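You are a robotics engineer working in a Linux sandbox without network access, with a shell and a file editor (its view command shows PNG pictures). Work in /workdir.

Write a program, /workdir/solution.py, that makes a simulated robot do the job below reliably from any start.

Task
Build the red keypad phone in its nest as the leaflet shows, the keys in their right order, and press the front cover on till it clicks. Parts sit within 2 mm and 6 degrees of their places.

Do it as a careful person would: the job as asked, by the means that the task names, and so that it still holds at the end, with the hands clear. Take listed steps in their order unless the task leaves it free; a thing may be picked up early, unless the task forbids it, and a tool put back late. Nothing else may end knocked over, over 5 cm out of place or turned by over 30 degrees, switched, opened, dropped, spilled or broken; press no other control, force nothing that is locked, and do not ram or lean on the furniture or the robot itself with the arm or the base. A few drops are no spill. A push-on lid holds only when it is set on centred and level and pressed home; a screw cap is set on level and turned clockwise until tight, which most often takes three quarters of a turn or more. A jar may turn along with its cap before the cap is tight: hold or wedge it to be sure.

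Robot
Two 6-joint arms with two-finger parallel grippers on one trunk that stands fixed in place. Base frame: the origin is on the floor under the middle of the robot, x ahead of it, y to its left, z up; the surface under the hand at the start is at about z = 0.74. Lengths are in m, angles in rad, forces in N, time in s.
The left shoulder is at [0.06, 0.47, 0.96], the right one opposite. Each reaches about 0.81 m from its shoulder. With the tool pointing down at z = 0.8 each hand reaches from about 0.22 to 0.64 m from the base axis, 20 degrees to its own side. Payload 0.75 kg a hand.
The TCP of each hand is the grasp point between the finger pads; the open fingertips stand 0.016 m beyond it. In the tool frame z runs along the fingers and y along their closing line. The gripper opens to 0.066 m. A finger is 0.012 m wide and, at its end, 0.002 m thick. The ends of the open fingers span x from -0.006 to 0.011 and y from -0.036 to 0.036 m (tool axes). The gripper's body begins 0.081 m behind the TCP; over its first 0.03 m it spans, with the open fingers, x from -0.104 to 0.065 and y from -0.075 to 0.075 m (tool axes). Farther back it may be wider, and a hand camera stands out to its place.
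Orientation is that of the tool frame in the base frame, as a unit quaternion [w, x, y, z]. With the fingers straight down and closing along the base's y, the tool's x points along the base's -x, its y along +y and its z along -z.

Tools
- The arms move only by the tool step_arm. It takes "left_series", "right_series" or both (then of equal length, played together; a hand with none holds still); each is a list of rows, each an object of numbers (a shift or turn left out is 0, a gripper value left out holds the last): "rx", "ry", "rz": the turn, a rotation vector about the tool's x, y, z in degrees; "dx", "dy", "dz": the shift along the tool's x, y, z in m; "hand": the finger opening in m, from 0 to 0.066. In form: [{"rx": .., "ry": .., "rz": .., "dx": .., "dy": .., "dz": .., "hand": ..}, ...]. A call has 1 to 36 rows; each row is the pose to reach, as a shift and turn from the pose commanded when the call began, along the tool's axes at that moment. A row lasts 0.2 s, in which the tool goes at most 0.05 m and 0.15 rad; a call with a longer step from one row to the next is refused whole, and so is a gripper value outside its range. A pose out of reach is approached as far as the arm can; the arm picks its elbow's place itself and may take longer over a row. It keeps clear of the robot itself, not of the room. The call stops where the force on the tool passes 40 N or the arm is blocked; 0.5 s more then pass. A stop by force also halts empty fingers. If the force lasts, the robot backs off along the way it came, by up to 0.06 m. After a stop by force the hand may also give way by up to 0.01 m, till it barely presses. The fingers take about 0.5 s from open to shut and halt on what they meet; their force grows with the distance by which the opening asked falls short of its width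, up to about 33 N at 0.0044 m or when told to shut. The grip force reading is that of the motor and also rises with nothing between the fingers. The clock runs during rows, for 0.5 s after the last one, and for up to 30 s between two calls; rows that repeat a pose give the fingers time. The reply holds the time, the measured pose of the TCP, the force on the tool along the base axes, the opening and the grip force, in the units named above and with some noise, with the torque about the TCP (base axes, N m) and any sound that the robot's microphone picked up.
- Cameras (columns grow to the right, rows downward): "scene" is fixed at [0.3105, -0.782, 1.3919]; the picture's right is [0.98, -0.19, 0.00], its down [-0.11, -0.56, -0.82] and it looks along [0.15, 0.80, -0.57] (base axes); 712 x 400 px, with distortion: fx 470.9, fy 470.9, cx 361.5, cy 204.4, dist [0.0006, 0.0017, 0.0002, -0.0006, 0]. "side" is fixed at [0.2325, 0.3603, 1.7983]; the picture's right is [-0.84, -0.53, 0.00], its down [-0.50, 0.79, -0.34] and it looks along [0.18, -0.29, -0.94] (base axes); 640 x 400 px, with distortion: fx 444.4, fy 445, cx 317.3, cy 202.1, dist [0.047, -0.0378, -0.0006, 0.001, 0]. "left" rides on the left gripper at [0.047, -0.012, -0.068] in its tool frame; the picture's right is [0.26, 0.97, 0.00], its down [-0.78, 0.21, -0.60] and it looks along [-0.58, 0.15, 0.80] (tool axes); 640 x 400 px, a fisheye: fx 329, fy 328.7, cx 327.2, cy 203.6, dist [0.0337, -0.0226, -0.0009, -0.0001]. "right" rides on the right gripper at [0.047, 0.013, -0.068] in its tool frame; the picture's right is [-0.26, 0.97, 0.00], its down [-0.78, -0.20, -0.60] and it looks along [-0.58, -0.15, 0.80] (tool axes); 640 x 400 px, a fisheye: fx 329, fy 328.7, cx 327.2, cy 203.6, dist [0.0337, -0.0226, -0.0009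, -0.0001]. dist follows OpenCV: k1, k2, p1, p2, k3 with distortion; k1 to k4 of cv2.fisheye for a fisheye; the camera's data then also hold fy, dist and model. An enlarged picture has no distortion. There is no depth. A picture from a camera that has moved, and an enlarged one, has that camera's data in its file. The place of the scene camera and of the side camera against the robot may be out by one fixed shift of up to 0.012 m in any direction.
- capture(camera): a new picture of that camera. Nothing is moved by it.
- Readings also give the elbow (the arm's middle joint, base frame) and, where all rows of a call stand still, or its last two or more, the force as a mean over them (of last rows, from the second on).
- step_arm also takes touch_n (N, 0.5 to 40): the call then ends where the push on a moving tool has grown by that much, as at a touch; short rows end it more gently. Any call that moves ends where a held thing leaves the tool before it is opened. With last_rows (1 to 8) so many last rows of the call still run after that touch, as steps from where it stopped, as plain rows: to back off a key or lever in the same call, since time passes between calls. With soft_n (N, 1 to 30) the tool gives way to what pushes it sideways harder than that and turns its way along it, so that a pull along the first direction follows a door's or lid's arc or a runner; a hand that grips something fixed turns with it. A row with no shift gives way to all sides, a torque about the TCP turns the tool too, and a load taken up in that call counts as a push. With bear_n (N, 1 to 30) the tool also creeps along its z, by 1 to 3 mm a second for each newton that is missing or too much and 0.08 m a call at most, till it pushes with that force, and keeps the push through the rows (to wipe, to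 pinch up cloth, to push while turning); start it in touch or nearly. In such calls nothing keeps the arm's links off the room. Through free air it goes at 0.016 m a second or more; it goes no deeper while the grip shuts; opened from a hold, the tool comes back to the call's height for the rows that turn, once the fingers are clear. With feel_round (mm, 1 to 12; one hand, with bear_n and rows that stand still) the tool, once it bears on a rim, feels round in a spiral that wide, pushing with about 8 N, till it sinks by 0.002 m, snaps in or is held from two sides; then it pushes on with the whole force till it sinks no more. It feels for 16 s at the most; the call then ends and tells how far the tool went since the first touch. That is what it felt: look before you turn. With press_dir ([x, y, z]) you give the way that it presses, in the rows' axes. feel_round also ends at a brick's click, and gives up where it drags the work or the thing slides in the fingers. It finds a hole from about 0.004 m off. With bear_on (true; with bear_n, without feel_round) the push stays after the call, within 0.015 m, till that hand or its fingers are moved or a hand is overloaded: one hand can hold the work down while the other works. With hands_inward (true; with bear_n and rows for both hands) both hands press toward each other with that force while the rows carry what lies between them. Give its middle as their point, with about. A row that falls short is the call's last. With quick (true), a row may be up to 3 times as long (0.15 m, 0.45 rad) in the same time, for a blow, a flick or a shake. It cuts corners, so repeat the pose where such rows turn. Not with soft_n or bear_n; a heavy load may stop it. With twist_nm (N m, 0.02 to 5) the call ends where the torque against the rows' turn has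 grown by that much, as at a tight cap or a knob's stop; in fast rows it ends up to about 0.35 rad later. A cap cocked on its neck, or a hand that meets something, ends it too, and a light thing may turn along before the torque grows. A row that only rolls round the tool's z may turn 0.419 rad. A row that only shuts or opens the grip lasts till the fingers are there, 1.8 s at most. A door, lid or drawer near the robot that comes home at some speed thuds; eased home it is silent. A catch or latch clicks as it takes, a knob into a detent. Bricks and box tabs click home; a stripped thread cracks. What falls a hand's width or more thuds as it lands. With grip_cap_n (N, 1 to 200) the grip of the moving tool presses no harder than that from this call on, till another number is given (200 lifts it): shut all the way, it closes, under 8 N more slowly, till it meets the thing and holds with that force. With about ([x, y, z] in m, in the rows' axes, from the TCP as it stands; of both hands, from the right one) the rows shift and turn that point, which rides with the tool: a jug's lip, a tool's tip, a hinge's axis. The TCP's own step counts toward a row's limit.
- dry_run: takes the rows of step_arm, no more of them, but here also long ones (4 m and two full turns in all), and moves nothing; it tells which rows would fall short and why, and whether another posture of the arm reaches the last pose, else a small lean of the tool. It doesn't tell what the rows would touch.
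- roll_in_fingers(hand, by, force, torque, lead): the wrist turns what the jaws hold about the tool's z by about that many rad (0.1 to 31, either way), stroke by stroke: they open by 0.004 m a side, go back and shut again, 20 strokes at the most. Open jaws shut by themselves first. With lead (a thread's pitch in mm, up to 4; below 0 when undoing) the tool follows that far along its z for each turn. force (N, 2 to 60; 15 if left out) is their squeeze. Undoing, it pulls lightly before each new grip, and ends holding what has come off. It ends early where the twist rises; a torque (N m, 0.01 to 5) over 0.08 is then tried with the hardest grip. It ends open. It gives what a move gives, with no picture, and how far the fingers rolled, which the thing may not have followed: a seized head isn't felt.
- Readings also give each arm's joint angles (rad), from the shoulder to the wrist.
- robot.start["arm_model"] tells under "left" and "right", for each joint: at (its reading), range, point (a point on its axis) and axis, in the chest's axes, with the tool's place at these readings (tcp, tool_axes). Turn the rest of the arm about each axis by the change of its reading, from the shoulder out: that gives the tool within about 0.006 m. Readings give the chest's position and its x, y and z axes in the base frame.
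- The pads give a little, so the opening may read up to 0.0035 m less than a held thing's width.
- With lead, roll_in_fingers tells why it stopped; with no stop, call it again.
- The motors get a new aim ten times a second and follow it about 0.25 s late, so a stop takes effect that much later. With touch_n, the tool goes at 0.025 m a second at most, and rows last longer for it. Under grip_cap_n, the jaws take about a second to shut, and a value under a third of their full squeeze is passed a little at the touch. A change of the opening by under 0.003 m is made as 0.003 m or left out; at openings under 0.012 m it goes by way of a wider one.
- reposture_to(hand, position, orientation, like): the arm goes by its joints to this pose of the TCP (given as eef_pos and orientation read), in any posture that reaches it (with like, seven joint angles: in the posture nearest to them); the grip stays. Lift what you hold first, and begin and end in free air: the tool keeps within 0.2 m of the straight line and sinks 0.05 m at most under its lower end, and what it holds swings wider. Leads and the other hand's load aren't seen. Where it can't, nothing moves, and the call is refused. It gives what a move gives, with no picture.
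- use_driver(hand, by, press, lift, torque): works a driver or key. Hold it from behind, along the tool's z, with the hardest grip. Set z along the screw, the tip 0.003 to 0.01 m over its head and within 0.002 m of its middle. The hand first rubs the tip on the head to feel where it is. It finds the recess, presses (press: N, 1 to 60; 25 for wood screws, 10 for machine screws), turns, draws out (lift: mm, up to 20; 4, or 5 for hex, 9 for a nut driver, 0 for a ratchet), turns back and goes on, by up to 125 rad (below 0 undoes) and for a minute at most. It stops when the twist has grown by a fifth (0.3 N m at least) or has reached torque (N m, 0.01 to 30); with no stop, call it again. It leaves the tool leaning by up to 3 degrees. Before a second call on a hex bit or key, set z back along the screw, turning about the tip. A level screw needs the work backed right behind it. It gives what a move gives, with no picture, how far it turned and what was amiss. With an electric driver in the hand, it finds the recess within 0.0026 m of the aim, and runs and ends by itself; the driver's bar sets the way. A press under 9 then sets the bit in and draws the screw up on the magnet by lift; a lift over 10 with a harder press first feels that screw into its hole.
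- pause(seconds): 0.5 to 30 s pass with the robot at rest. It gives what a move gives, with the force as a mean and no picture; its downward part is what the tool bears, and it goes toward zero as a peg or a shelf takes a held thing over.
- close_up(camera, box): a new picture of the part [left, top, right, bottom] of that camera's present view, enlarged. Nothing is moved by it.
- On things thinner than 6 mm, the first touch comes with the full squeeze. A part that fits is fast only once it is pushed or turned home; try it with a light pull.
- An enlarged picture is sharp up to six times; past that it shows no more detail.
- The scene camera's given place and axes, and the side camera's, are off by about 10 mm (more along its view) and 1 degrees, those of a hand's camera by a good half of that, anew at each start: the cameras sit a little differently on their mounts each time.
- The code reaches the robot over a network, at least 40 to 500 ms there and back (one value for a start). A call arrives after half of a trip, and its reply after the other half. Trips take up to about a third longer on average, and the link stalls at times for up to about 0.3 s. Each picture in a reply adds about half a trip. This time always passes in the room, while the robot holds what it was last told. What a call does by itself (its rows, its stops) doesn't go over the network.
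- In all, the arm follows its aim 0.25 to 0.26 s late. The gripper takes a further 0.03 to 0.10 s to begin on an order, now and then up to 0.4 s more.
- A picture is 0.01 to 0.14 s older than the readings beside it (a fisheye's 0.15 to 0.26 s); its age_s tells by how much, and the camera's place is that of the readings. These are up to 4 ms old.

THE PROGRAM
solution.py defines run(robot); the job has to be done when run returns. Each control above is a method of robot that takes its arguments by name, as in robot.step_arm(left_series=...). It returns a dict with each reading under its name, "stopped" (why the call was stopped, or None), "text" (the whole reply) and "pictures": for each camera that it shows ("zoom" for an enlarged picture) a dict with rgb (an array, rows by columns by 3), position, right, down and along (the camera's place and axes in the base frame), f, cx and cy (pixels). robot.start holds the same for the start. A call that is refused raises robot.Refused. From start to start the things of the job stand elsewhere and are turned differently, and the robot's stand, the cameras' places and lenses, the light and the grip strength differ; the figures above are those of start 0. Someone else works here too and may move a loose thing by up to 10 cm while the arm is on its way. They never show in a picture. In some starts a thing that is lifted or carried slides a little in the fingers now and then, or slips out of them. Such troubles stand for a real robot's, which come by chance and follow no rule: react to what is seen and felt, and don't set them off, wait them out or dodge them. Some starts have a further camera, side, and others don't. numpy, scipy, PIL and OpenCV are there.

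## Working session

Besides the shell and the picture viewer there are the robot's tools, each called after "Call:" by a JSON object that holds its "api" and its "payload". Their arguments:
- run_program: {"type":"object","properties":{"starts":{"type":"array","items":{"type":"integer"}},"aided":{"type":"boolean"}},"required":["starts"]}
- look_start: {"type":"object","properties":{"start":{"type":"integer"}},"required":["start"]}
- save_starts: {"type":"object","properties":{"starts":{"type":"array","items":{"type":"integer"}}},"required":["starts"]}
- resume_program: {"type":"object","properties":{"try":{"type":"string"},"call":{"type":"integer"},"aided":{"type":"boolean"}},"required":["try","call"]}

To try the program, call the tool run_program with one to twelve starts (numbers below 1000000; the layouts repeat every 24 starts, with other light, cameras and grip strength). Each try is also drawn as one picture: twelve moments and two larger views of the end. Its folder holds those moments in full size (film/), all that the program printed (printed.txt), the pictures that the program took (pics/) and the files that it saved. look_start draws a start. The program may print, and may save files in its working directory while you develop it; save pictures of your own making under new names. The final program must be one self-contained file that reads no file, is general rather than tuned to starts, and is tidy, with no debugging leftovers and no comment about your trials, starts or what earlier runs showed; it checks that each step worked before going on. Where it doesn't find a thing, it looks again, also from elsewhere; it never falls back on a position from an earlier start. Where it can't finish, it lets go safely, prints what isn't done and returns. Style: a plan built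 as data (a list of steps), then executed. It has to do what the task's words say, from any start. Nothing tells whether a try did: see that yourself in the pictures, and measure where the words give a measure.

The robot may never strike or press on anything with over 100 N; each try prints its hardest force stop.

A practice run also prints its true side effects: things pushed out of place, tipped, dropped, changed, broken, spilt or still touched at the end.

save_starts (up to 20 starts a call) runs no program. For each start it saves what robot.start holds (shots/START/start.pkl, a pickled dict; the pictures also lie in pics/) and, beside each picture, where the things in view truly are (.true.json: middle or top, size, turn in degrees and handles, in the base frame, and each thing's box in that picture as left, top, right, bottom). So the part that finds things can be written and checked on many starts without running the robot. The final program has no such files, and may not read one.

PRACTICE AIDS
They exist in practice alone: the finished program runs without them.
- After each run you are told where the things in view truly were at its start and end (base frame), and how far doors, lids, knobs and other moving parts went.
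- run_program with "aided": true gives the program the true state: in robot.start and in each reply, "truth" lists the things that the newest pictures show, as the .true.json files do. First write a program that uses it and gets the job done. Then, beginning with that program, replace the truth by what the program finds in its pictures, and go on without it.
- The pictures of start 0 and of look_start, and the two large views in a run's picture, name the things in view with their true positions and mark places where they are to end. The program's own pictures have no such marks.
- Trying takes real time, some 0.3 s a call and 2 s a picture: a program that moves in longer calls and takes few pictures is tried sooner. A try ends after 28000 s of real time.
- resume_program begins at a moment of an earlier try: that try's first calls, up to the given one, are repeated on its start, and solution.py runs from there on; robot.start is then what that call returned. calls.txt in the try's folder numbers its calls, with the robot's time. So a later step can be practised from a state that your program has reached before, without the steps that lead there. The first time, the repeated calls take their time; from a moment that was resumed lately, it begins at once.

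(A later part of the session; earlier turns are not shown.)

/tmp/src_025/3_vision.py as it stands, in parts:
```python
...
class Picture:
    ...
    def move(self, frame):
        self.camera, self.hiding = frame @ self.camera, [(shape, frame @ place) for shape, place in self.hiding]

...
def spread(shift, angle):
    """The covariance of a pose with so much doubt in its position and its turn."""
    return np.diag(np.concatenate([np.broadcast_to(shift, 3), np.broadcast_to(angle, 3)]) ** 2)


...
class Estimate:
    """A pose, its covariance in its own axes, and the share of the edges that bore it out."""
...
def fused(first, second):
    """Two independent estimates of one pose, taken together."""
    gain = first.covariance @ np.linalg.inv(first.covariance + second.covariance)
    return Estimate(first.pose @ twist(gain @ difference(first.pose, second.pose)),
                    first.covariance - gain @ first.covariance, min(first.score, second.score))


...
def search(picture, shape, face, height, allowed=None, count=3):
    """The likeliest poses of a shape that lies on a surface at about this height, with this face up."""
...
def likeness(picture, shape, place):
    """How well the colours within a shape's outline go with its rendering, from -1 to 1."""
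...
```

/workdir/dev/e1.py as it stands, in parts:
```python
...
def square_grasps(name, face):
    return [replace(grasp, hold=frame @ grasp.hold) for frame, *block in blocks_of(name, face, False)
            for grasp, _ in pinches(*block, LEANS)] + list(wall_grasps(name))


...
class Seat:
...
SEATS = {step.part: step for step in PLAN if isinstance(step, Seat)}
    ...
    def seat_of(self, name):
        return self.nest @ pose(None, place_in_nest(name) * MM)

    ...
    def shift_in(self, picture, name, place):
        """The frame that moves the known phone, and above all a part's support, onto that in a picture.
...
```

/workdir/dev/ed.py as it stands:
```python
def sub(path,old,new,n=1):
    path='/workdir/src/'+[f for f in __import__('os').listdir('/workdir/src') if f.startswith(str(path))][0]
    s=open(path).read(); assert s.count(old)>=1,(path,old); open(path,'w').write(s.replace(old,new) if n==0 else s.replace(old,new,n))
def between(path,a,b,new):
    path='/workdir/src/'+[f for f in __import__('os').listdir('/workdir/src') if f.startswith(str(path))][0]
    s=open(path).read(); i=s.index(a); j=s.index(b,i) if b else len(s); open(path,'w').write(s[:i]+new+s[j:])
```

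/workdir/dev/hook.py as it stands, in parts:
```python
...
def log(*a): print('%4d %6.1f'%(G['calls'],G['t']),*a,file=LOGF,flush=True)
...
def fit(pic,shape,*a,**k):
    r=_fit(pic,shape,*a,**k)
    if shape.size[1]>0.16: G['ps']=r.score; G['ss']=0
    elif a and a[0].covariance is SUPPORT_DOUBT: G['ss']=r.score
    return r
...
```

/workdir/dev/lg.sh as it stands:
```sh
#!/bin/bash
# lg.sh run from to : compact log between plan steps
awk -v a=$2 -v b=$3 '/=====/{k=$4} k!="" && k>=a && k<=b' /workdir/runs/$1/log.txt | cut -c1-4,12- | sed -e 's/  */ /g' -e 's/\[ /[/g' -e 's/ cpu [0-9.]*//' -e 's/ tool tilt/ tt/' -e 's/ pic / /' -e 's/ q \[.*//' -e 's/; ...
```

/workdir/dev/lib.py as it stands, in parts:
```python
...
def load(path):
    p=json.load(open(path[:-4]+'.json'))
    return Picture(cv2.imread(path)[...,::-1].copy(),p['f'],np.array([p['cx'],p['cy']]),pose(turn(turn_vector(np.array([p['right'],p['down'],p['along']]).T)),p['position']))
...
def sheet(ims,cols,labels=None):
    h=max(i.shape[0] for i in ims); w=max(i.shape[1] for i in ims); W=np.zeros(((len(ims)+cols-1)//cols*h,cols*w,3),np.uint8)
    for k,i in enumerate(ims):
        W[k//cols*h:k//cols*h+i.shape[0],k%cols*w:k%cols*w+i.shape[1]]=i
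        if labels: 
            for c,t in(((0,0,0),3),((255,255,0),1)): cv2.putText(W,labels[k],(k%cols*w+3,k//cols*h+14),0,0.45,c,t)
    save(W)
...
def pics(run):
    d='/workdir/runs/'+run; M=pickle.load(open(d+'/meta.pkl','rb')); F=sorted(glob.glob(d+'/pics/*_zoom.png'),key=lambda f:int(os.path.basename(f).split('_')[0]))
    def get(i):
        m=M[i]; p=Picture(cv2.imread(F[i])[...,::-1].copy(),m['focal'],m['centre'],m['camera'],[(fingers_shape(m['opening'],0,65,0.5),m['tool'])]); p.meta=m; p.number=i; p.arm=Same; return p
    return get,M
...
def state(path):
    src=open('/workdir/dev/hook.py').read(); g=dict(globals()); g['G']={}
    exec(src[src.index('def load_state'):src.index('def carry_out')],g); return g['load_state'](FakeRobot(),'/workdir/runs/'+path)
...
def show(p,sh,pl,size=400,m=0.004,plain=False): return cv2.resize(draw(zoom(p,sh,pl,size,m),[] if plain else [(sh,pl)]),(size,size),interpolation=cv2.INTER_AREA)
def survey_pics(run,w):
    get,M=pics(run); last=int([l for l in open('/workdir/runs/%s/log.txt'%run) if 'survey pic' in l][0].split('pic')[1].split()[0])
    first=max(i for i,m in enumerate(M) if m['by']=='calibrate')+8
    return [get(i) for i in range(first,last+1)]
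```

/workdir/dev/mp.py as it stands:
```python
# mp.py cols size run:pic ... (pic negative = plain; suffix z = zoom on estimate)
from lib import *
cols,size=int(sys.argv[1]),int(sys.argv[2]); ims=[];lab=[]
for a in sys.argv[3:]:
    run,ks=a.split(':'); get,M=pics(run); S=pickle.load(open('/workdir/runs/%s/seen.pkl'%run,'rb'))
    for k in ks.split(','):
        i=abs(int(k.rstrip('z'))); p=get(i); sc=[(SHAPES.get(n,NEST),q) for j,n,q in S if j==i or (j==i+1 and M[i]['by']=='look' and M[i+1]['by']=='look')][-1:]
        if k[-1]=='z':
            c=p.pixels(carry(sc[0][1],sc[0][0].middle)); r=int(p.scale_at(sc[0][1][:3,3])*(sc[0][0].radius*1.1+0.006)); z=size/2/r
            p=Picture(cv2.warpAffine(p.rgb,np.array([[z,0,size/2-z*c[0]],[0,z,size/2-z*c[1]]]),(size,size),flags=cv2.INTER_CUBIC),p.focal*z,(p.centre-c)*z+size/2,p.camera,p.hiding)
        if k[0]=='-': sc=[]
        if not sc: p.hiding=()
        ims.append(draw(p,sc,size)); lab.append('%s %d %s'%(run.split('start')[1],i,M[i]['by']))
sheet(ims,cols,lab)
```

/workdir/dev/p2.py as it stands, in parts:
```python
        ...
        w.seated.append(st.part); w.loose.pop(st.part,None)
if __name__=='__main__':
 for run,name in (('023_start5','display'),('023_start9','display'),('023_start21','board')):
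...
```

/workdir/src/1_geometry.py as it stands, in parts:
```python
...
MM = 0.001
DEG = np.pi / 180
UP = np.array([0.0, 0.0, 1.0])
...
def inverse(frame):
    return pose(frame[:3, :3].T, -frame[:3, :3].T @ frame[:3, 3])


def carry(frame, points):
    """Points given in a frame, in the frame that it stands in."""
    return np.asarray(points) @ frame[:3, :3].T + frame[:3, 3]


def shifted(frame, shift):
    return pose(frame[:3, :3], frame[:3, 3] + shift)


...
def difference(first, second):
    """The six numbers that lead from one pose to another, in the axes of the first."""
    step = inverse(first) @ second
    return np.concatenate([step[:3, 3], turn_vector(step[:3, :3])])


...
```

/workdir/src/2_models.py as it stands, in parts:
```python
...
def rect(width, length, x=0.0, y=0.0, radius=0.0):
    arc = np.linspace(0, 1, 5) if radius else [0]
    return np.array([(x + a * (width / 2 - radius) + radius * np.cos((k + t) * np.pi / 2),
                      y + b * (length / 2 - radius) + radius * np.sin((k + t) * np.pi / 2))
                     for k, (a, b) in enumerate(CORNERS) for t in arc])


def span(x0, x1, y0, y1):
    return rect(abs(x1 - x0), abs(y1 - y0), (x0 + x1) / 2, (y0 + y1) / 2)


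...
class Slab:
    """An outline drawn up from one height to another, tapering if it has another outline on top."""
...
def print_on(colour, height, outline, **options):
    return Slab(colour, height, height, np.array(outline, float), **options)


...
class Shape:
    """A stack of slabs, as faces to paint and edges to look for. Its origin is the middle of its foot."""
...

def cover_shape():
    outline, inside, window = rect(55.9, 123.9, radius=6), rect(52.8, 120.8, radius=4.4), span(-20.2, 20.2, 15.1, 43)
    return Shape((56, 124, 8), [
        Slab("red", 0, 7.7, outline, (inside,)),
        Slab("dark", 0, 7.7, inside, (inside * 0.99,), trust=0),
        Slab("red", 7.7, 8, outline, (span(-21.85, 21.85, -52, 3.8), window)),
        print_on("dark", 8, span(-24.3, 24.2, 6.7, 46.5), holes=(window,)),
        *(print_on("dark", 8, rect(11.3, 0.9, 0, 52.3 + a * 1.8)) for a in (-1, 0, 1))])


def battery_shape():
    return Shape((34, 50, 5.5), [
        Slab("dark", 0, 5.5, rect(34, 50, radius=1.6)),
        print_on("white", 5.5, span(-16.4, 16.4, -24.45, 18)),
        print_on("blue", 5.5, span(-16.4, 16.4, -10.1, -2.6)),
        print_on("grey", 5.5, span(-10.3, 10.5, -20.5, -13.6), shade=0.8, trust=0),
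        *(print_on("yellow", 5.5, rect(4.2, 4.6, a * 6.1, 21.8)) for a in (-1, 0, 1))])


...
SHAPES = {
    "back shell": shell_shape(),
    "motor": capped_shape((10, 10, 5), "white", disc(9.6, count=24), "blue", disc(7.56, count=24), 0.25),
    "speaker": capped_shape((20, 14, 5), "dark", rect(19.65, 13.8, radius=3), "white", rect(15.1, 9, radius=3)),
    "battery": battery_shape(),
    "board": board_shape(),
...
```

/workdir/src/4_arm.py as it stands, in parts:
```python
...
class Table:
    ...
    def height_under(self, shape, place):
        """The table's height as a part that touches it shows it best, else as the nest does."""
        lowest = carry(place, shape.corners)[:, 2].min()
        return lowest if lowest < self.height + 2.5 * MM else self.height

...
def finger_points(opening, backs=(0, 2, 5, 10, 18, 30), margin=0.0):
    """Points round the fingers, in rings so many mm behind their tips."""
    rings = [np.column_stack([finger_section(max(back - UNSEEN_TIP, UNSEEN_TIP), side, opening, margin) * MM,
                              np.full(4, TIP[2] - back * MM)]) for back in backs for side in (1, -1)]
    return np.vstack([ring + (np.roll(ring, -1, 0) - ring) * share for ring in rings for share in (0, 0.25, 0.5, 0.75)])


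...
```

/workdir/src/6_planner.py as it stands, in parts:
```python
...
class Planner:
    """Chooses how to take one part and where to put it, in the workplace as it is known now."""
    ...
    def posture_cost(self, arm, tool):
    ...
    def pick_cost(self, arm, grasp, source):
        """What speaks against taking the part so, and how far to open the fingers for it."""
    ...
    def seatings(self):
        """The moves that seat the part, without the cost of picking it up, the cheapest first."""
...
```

View /workdir/dev/v.png

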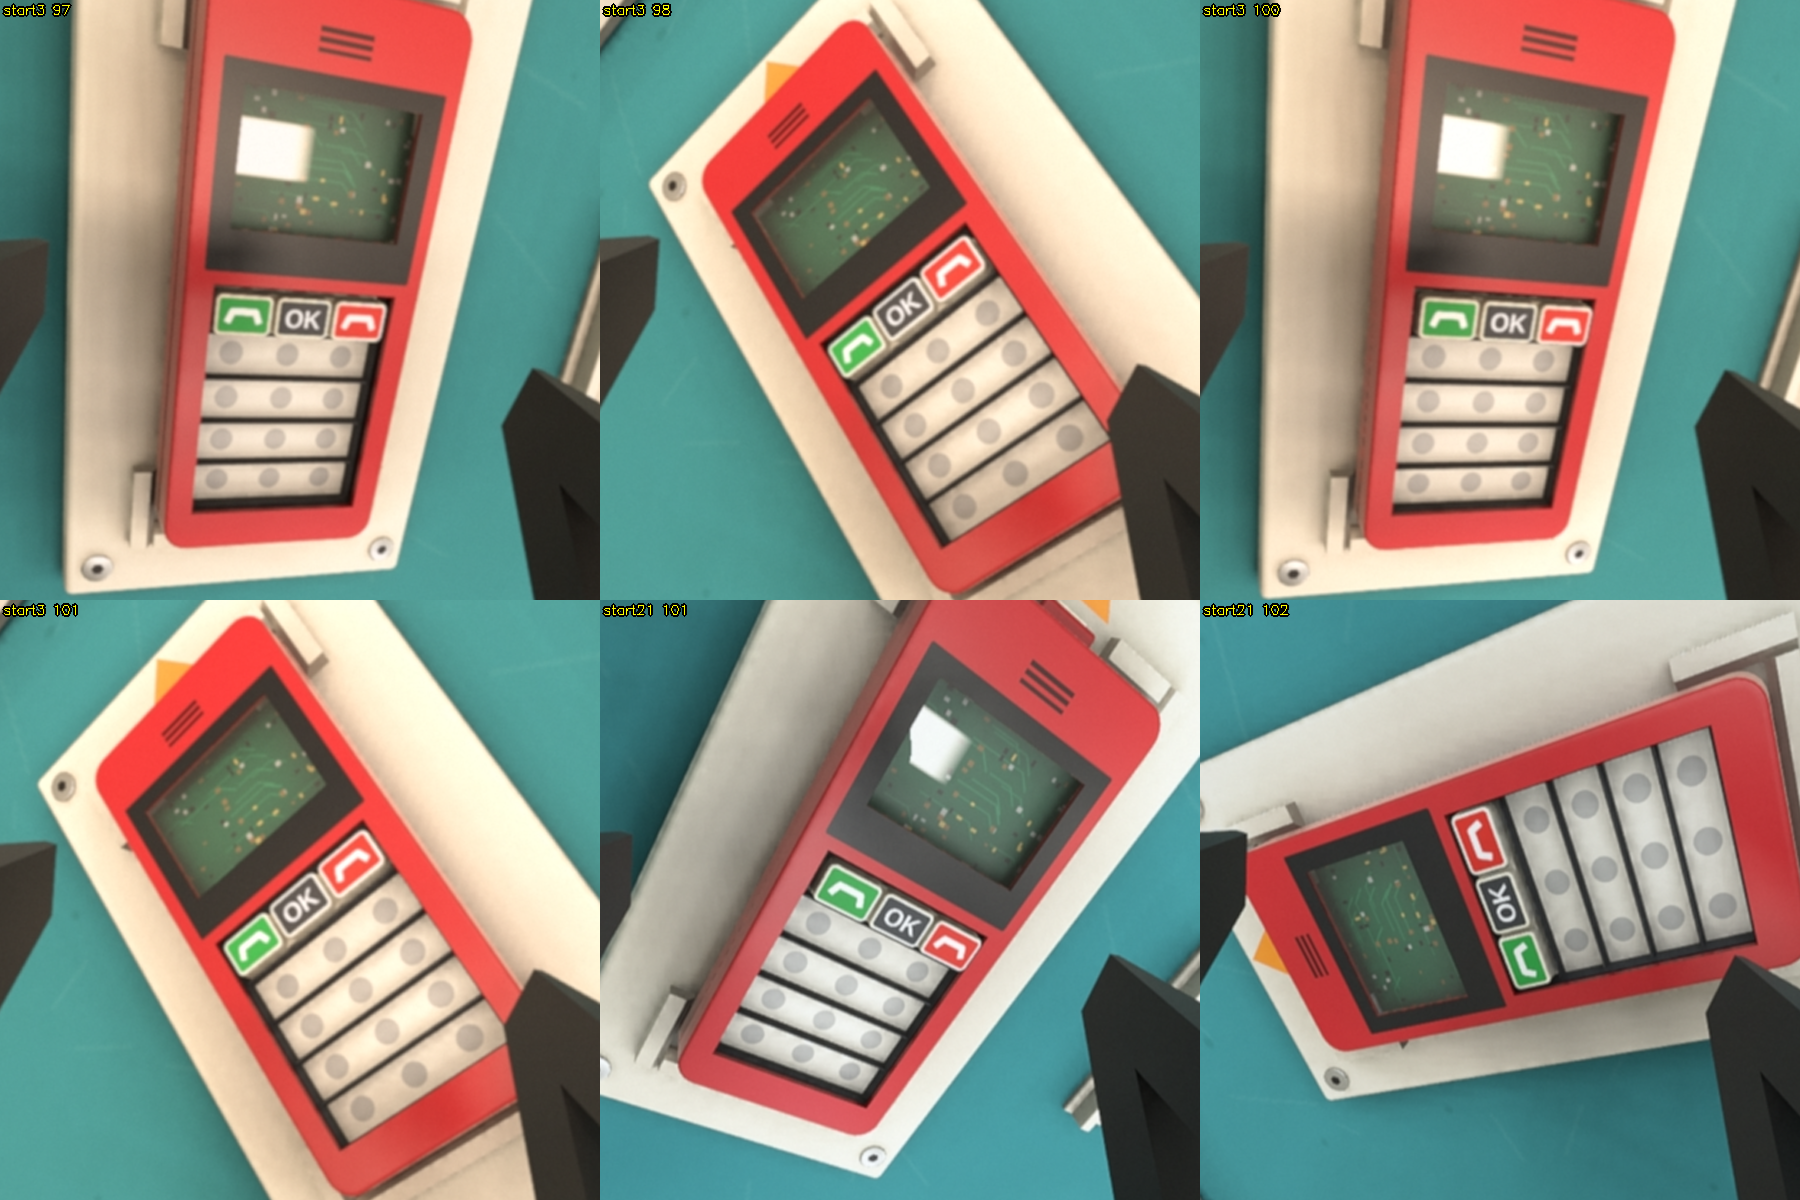

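```bash
cd /workdir/dev; export OMP_NUM_THREADS=1 OPENBLAS_NUM_THREADS=1; cat > c2.py <<'EOF'
from lib import *
ims=[];lab=[]
sh=SHAPES['front cover']
def D(a,b):
    d=difference(a,b); return '(%.2f %.2f %.2f|%.1f %.1f %.1f)'%(*(d[:3]*1e3),*(d[3:]/DEG))
for run,ks in (('026_start3',(100,85)),('026_start21',(101,102))):
    get,M=pics(run); SEEN=pickle.load(open('/workdir/runs/%s/seen.pkl'%run,'rb')); w=state(run+'/state_4.pkl')
    for k in ks:
        c=[s[2] for s in SEEN if s[0] in(k,k+1) and s[1]=='front cover'][0]
        p=get(k)
        if k>90: p.move(inverse(w.shift_in(p,'front cover',c)))
        e=fit(p,sh,Estimate(c,spread(2*MM,3*DEG)),[(w.phone,w.nest)])
        print(k,D(c,e.pose),e.score,likeness(p,sh,e.pose))
        ims.append(show(p,sh,e.pose,900,0.0)); lab.append(run[4:]+' %d'%k)
sheet(ims,2,lab)
EOF
python c2.py
```

```text
100 (-1.19 -0.57 2.08|1.9 -2.4 1.3) 0.34245252727363784 0.7533294558525085
85 (0.16 -0.09 0.04|0.0 -0.8 -0.0) 0.6847930623040623 0.8618103861808777
101 (0.13 -0.33 0.16|0.4 1.1 -0.0) 0.6817106126536986 0.9480008482933044
102 (0.13 0.05 0.46|-0.3 -1.5 -0.0) 0.44248913087240016 0.9312477707862854
```

View /workdir/dev/v.png

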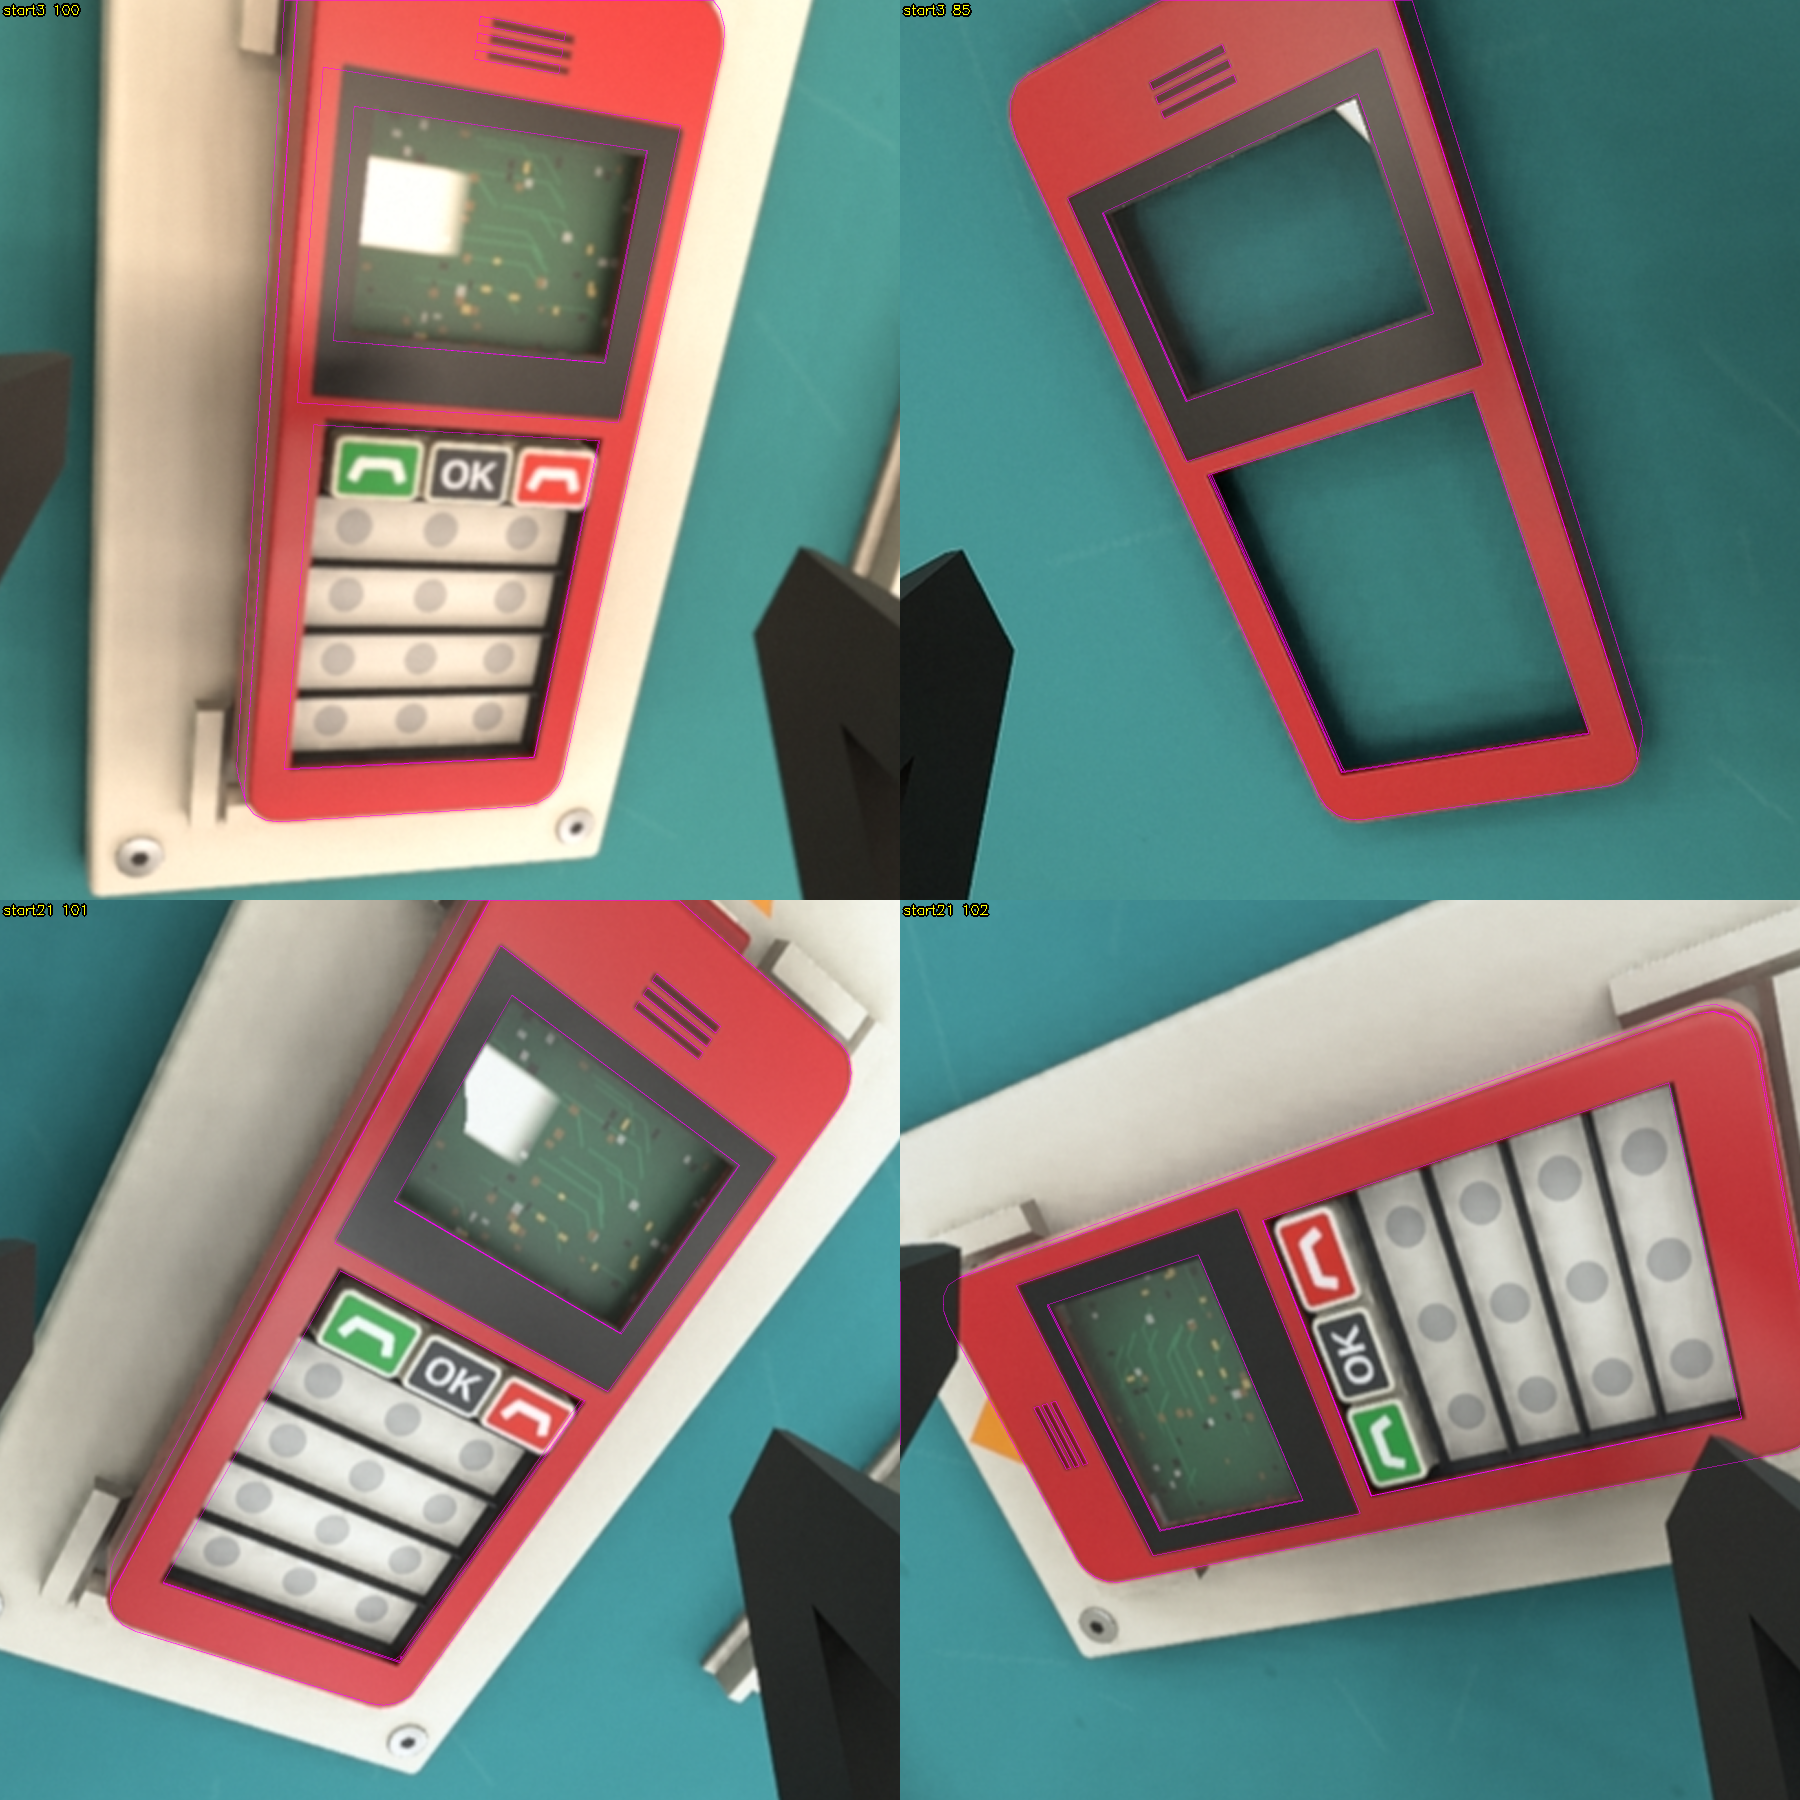

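```bash
cd /workdir/dev; export OMP_NUM_THREADS=1 OPENBLAS_NUM_THREADS=1; cat > c3.py <<'EOF'
from lib import *
import re
def D(a,b):
    d=difference(a,b); return '(%.2f %.2f %.2f|%.1f %.1f %.1f)'%(*(d[:3]*1e3),*(d[3:]/DEG))
def mk(W=55.9,L=123.9,ch=0.7,chz=1.0,tr=0.35,H=8,wt=0.3,kx=21.85,ky0=-52,ky1=3.8):
    outline, inside, window = rect(W, L, radius=6), rect(52.8, 120.8, radius=4.4), span(-20.2, 20.2, 15.1, 43)
    keys=span(-kx,kx,ky0,ky1); lens=span(-22,22,11,45)
    return Shape((56, 124, 8), [
        Slab("red", 8-H, 8-chz, outline, (inside,),trust=tr),
        Slab("dark", 8-H, 8-chz, inside, (inside * 0.99,), trust=0),
        Slab("red", 8-chz, 8, outline, (keys, window), rect(W-2*ch,L-2*ch,radius=6-ch),trust=tr),
        print_on("red",8,span(-24,24,-54.5,5.5),holes=(keys,)),
        print_on("dark", 8, span(-24.3, 24.2, 6.7, 46.5), holes=(lens,)),
        print_on("dark", 8, lens, holes=(window,),trust=wt),
        *(print_on("dark", 8, rect(11.3, 0.9, 0, 52.3 + a * 1.8)) for a in (-1, 0, 1))])
cases=[]
for s in (0,2,3,4,12,21,23):
    run='026_start%d'%s; get,M=pics(run); w=state(run+'/state_4.pkl'); SEEN=pickle.load(open('/workdir/runs/%s/seen.pkl'%run,'rb'))
    for l in open('/workdir/runs/%s/log.txt'%run):
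        m=re.search(r'inspect front cover (\w+) pic (\d+).*T\[(\d+) ',l)
        if m and len([c for c in cases if c[0]==s])<7:
            k=int(m[2]); c=[q for j,n,q in SEEN if j==k and n=='front cover'][0]
            on=np.linalg.norm((c-w.seat_of('front cover'))[:2,3])<0.01 and abs(int(m[3])-535)<4
            if not on and m[1]=='False': continue
            ps=[get(k-1),get(k)]
            if on:
                c=w.seat_of('front cover')
                for p in ps: p.move(inverse(w.shift_in(p,'front cover',c)))
            cases.append((s,k,on,ps,c,w,l[l.index('T['):].strip()))
print(len(cases))
def ev(sh,sel,verbose=False):
    SHAPES['front cover']=sh; out=[]
    for s,k,on,ps,c,w,t in sel:
        es=[fit(p,sh,Estimate(c,spread(2*MM,3*DEG)),[(w.phone,w.nest)]) for p in ps]; b=fused(*es)
        out.append([on,np.mean([e.score for e in es])])
        if verbose: print(s,k,'on' if on else '  ',D(c,b.pose),D(es[0].pose,es[1].pose),'%.2f %.2f'%(es[0].score,es[1].score),t)
    out=np.array(out); return '%.3f %.3f'%(out[out[:,0]==1,1].mean(),out[out[:,0]==0,1].mean())
if __name__=='__main__':
    sel=cases[::2]
    print('old',ev(SHAPES['front cover'],sel))
    for k in (dict(),dict(ch=0.3),dict(ch=1.1,chz=1.5),dict(W=56.3,L=124.5),dict(W=56.3,L=124.5,ch=1.1,chz=1.5),dict(H=7),dict(chz=0.4,ch=0.4),dict(kx=21.7),dict(kx=22)):
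        print(k,ev(mk(**k),sel),flush=True)
    ev(mk(),[c for c in cases if c[2]],True)
EOF
python c3.py
```

```text
39
old 0.473 0.591
{} 0.654 0.552
{'ch': 0.3} 0.687 0.612
{'ch': 1.1, 'chz': 1.5} 0.606 0.493
{'W': 56.3, 'L': 124.5} 0.684 0.584
{'W': 56.3, 'L': 124.5, 'ch': 1.1, 'chz': 1.5} 0.647 0.525
{'H': 7} 0.653 0.551
{'chz': 0.4, 'ch': 0.4} 0.694 0.628
{'kx': 21.7} 0.656 0.557
{'kx': 22} 0.640 0.543
2 98 on (-0.16 0.04 1.23|-0.2 -0.2 -0.1) (-0.23 0.27 -0.31|0.3 0.2 -0.1) 0.65 0.59 T[535 28 757|y-90 t0]
2 103 on (-0.26 0.05 1.25|-0.3 -0.3 -0.1) (-0.07 0.29 -0.21|0.2 0.5 -0.0) 0.65 0.62 T[535 28 757|y-90 t0]
2 184 on (-0.39 0.23 0.11|0.3 -0.4 -0.1) (0.04 0.73 -3.06|0.8 -0.0 -0.4) 0.68 0.63 T[535 28 756|y-90 t0]
2 189 on (-0.24 0.02 0.18|0.2 -0.3 -0.3) (-0.13 1.10 -2.79|0.9 -0.1 0.2) 0.69 0.62 T[535 28 756|y-90 t0]
3 92 on (0.02 0.46 0.95|-0.7 -0.1 -0.7) (-0.24 0.28 0.36|0.2 0.4 0.6) 0.69 0.63 T[535 28 757|y-91 t0]
3 98 on (0.04 0.34 0.87|-0.7 0.2 -0.1) (-0.16 0.45 -0.22|0.2 0.1 0.4) 0.67 0.62 T[534 28 757|y-90 t0]
3 101 on (0.05 0.35 -0.02|-0.6 -0.7 0.1) (-0.05 0.25 0.73|-0.5 0.4 0.2) 0.69 0.68 T[535 27 756|y-90 t0]
4 98 on (0.43 0.48 1.13|-0.7 0.3 -0.0) (-0.17 0.02 0.83|-0.1 -0.0 0.6) 0.65 0.57 T[535 78 757|y-90 t0]
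4 103 on (0.33 0.55 0.60|-0.4 -0.0 -0.2) (-0.39 0.55 -0.43|0.7 0.0 0.1) 0.65 0.59 T[535 78 757|y-90 t0]
4 109 on (0.05 0.47 0.76|-0.5 -0.2 0.6) (-0.66 0.41 -0.03|0.3 -1.0 -0.2) 0.65 0.54 T[535 78 757|y-89 t0]
4 114 on (-0.03 0.56 0.72|-0.4 -0.3 0.6) (-0.41 0.54 -0.38|0.4 -0.3 -0.2) 0.65 0.58 T[535 78 757|y-89 t0]
4 194 on (-0.18 0.06 -0.53|0.5 -0.6 0.8) (-0.49 1.22 -1.45|-0.5 0.3 -0.5) 0.70 0.63 T[535 78 756|y-89 t0]
12 88 on (-0.26 0.20 1.35|0.9 -0.5 2.3) (0.04 0.62 -1.63|-0.2 0.9 -0.1) 0.69 0.68 T[535 28 757|y-88 t1]
12 94 on (-0.12 0.03 0.76|0.3 -0.1 0.3) (-0.20 1.02 -2.45|-0.4 0.2 -0.5) 0.69 0.63 T[535 27 757|y-89 t0]
12 97 on (-0.27 0.17 -0.50|-0.3 0.0 0.3) (-0.42 1.02 -1.72|0.1 0.5 -0.3) 0.71 0.63 T[535 28 756|y-90 t0]
12 102 on (-0.27 0.14 -0.56|-0.2 -0.2 0.3) (-0.49 1.03 -2.00|-0.4 0.5 -0.7) 0.69 0.61 T[535 28 756|y-90 t0]
21 94 on (0.01 0.42 0.83|0.3 -0.2 -0.4) (-0.38 0.70 -1.27|0.3 -0.1 -0.3) 0.66 0.61 T[535 27 757|y-91 t0]
21 97 on (0.28 0.27 -0.11|-0.5 -0.6 -0.0) (-0.67 0.42 0.42|-0.0 -0.6 0.1) 0.67 0.67 T[535 27 756|y-90 t0]
21 102 on (-0.06 0.23 0.09|-0.5 -1.0 -0.1) (0.05 0.14 0.52|-0.3 -0.3 0.2) 0.69 0.63 T[535 27 756|y-90 t0]
23 86 on (0.16 0.18 1.34|0.4 -0.4 0.4) (0.19 0.59 -0.94|-0.9 -0.3 -0.1) 0.67 0.66 T[536 27 757|y-89 t0]
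23 94 on (-0.16 0.32 1.14|-0.1 -0.2 -0.3) (0.01 0.52 -0.37|-0.2 1.2 0.4) 0.67 0.63 T[535 28 757|y-90 t0]
23 99 on (-0.34 0.44 1.20|-0.0 -0.4 -0.2) (0.30 0.30 -0.69|-0.1 1.1 0.1) 0.68 0.63 T[535 28 757|y-90 t0]
23 184 on (-0.31 0.44 0.03|-0.1 -0.6 -0.1) (-0.04 0.43 -0.57|0.3 0.2 0.1) 0.70 0.66 T[535 28 756|y-90 t0]
23 189 on (-0.39 0.23 0.15|-0.2 -0.8 -0.2) (0.26 0.69 -0.48|-0.1 0.7 0.1) 0.67 0.67 T[535 28 756|y-90 t0]/workdir/dev/c3.py:37: RuntimeWarning: Mean of empty slice.
  out=np.array(out); return '%.3f %.3f'%(out[out[:,0]==1,1].mean(),out[out[:,0]==0,1].mean())
numpy/_core/_methods.py:144: RuntimeWarning: invalid value encountered in scalar divide
  ret = ret.dtype.type(ret / rcount)
```

```bash
cd /workdir/dev; export OMP_NUM_THREADS=1 OPENBLAS_NUM_THREADS=1; python - <<'EOF'
from ed import *
between(2,"def cover_shape","def battery_shape",'''def cover_shape():
    outline, inside = rect(56, 124.1, radius=6), rect(52.8, 120.8, radius=4.4)
    keys, lens, window = span(-21.8, 21.8, -52, 3.8), span(-22, 22, 11, 45), span(-20.2, 20.2, 15.1, 43)
    return Shape((56, 124, 8), [
        Slab("red", 0, 7.6, outline, (inside,), trust=0.35),
        Slab("dark", 0, 7.6, inside, (inside * 0.99,), trust=0),
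        Slab("red", 7.6, 8, outline, (keys, window), rect(55.4, 123.5, radius=5.7), trust=0.35),
        print_on("red", 8, span(-24, 24, -54.5, 5.5), holes=(keys,)),
        print_on("dark", 8, span(-24.3, 24.2, 6.7, 46.5), holes=(lens,)),
        print_on("dark", 8, lens, holes=(window,), trust=0.3),
        *(print_on("dark", 8, rect(11.3, 0.9, 0, 52.3 + a * 1.8)) for a in (-1, 0, 1))])


''')
EOF
./lg.sh 026_start21 1 1 | sed -n 2,16p; grep -E '^ *(18[6-9]|19[0-6]) ' ../runs/026_start21/calls.log | cut -c1-220; grep -h 'out of reach' ../runs/026_start0/log.txt | cut -c1-400;  grep -E '^ *(49[0-3]) ' ../runs/026_start0/calls.log | cut -c1-220
cat > c4.py <<'EOF'
from lib import *
w=state('026_start0/state_2.pkl'); S=pickle.load(open('../runs/026_start0/seen.pkl','rb')); src=[q for j,n,q in S if n=='key frame'][0]
pl=Planner(w,SEATS['key frame']); print(w.table.height,carry(src,pl.shape.corners)[:,2].min())
src=shifted(src, UP * (w.table.height - w.table.height_under(pl.shape, src)))
for g in square_grasps('key frame','top')[::23][:14]:
    a=w.arms['right']; t=src@g.hold
    print('%.1f %.1f lean %.0f'%(g.width*1e3,g.depth*1e3,np.degrees(np.arcsin(g.hold[2,0]))),pl.posture_cost(a,t),'%.2f'%((carry(t, finger_points(g.width))[:, 2].min()-w.table.height)*1e3),pl.pick_cost(a,g,src))
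print(len(pl.seatings),pl.seatings[0].cost,len(pl.stagings))
EOF
python c4.py
```

```text
 186 inspect board True 54 [539.7 390.0 739.6|y-96.2 t0.3] 0.7 T[542 388 740|y-96 t0]
 186 plan lL>seat c10.4 w38 o45 lean35 tip[-16.5 27. 4.1] tt 35 [532.3 28.1 758.6|y-90.1 t0.1]
 189 see 55 [539.7 390.4 739.9|y-96.3 t0.4] 0.6 d (-0.3 -0.0 0.3|0.3 -0.0 -0.1) T[542 388 740|y-96 t0]
 191 settle n 1 miss [-0.5 -0.4 1.1 -0.3 0.3 -0. ]
 192 land short -0.2 miss [-1. -1.5 0.2 -0.5 -0.2 0.2]
 193 grip 0.0 -> 37.2 F 12.0
 194 !! step_arm stopped in row 5 (left hand): the held thing left the tool
 194 TROUBLE in pick Stopped the left arm stopped: stopped in row 5 (left hand): the held thing left the tool
 195 grip 0.0 -> 0.0 F 5.0
 205 inspect board True 57 [538.9 390.5 739.7|y-96.3 t0.1] 0.7 T[542 389 740|y-96 t0]
 205 plan lL>seat c14.4 w38 o45 lean35 tip[-16.5 27. 4.1] tt 35 [532.3 28.1 758.6|y-90.1 t0.1]
 208 see 58 [539.1 390.8 739.9|y-96.3 t0.4] 0.6 d (-0.3 0.2 0.1|0.4 -0.1 -0.0) T[542 389 740|y-96 t0]
 212 settle n 3 miss [-0. -0.4 0.5 -0.2 0. 0.1]
 213 land short -0.0 miss [0.1 -0.8 0. -0.3 -0.6 0.2]
 214 grip 0.0 -> 37.2 F 12.7
 187  341.8 l go       n8 aim [7.64, 50.27, 69.83, -39.3, 71.35, -60.08] r-a [-0.03, 0.5, 0.25, 0.57, 0.06, 0.24] tip [569.9, 405.8, 773.9] F [-10.7, -2.0, 1.9]
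 190  344.4 l follow   n4 aim [7.39, 52.41, 70.82, -39.85, 69.02, -58.04] r-a [0.18, 0.39, -0.28, 0.42, 0.36, -0.24] tip [568.2, 404.7, 753.6] F [2.7, 2.0, 2.8]
 191  345.2 l settle   n1 aim [7.47, 53.16, 68.69, -39.69, 69.73, -58.61] r-a [0.03, 0.28, 1.01, 0.27, -0.57, 0.25] tip [571.6, 404.7, 751.0] F [-12.0, -1.3, 3.2]
 192  346.6 l follow   n4 aim [7.5, 54.3, 69.37, -39.42, 69.06, -58.36] r-a [0.01, -0.02, 0.15, 0.23, 0.03, 0.22] tip [569.4, 405.3, 743.9] F [-9.7, -0.8, 5.8]
 193  347.9 l grip     n2 aim [7.5, 54.3, 69.37, -39.42, 69.06, -58.36] r-a [0.07, 0.11, 0.02, 0.05, 0.19, 0.14] tip [569.5, 405.1, 743.8] F [-10.0, -0.8, 6.7]
 194  350.3 l follow   n5 aim [7.57, 48.2, 70.16, -38.62, 71.78, -60.24] r-a [0.02, 3.35, 0.15, 0.17, -0.48, 0.52] tip [566.1, 406.0, 765.7] F [-2.9, -0.5, 0.0]
 195  351.3 l grip     n2 aim [7.59, 50.05, 69.98, -38.45, 71.21, -59.72] r-a [-0.0, 1.51, 0.29, 0.0, 0.1, -0.01] tip [566.2, 406.0, 765.7] F [-1.4, -0.7, 0.4]
 196  352.5 l grip     n2 aim [7.59, 50.05, 69.98, -38.45, 71.21, -59.72] r-a [-0.0, 1.51, 0.29, 0.0, 0.1, -0.01] tip [566.2, 406.0, 765.7] F [-3.2, -0.8, 0.5]
 492  846.6    !! step_arm None {'right hand out of reach, approached as far as the arm can': "row 22 (row 22: the arm would meet the robot's body; short by 0.001 m and 0.07 rad)"}
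 492  846.6   TROUBLE in pick Stopped the right arm stopped: out of reach pic 132
 492  846.6 r go       n26 aim [61.79, 20.64, 119.42, -1.04, 41.51, 150.98] r-a [-2.14, -0.56, -1.39, 2.25, 3.54, -37.8] tip [232.1, -159.2, 784.0] F [0.3, 1.4, 3.9]
 493  847.9 r follow   n3 aim [59.65, 16.8, 117.7, 1.21, 44.96, 113.18] r-a [0.21, 3.29, 0.38, -0.12, -0.1, 0.55] tip [231.5, -158.5, 783.7] F [3.1, 5.5, -3.6]
0.7418434741331611 0.7413019299327541
49.0 2.4 lean -45 4.364170627571679 -0.16 (np.float64(4.817919665468246), np.float64(0.059))
49.0 4.6 lean -35 2.530616155060513 -2.31 (inf, 0.066)
49.0 2.4 lean -25 1.146403658025095 -0.04 (np.float64(1.4154084195957857), np.float64(0.059))
49.0 4.6 lean -15 0.6889476006124484 -2.19 (inf, 0.066)
49.0 2.4 lean 0 1.6145526805465291 0.02 (np.float64(1.6335536363870706), np.float64(0.059))
49.0 4.6 lean 10 inf -2.22 (inf, 0.066)
49.0 2.4 lean 20 inf -0.07 (inf, 0.066)
49.0 4.6 lean 35 inf -2.44 (inf, 0.066)
49.0 2.4 lean 45 inf -0.27 (inf, 0.066)
49.0 4.6 lean -40 inf -2.32 (inf, 0.066)
49.0 2.4 lean -25 inf -0.02 (inf, 0.066)
49.0 4.6 lean -15 inf -2.19 (inf, 0.066)
49.0 2.4 lean -5 3.2525986591639855 0.01 (np.float64(3.2859455198789864), np.float64(0.059))
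49.0 4.6 lean 5 0.05463012419448732 -2.24 (inf, 0.066)
192 1.5147500918884607 324
```

```bash
cd /workdir/dev; export OMP_NUM_THREADS=1 OPENBLAS_NUM_THREADS=1; ./lg.sh 026_start0 4 4 | grep -E 'inspect|survey|look' | cut -c1-130 | head -14; python mp.py 4 420 026_start0:66,70,71,72,73,74,131,132; python - <<'EOF'
import cv2,numpy as np
a=cv2.imread('/workdir/dev/v.png'); b=cv2.imread('/workdir/start0/pics/000_side.png'); c=cv2.imread('/workdir/start0/pics/000_scene.png')
row=np.zeros((400,a.shape[1],3),np.uint8); row[:,:640]=b; row[:,640:640+712]=c
cv2.imwrite('/workdir/dev/v.png',np.vstack([a,row]))
EOF
```

```text
 247 inspect front cover True 61 [636.3 -310.6 742.2|y-146.2 t0.5] 0.5 T[631 -313 740|y-146 t0]
 280 inspect front cover True 65 [291.6 -97.7 740.2|y-180.0 t0.2] 0.6 T[287 -99 740|y-180 t0]
 293 inspect front cover False 68 [291.6 -97.7 740.2|y-180.0 t0.2] 0.6 T[224 -155 740|y-179 t0]
 302 look_round front cover 1
 308 inspect front cover False 73 [228.9 -154.1 740.4|y-179.0 t1.3] 0.7 T[224 -155 740|y-179 t0]
 395 survey 101 missing ['battery']
 402 inspect front cover False 103 [228.4 -154.7 739.3|y-178.8 t0.8] 0.4 T[224 -155 740|y-179 t0]
 485 survey 130 missing []
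 491 inspect front cover True 132 [228.6 -154.7 739.8|y-179.4 t0.4] 0.4 T[224 -155 740|y-179 t0]
 501 inspect front cover False 134 [228.6 -154.7 739.8|y-179.4 t0.4] 0.4 T[224 -155 740|y-179 t0]
 510 look_round front cover 1
 516 inspect front cover False 139 [228.1 -154.2 740.4|y-179.1 t0.7] 0.4 T[224 -155 740|y-179 t0]
 587 survey 162 missing []
 593 inspect front cover True 164 [228.4 -154.6 739.6|y-179.0 t0.0] 0.5 T[224 -155 740|y-179 t0]
```

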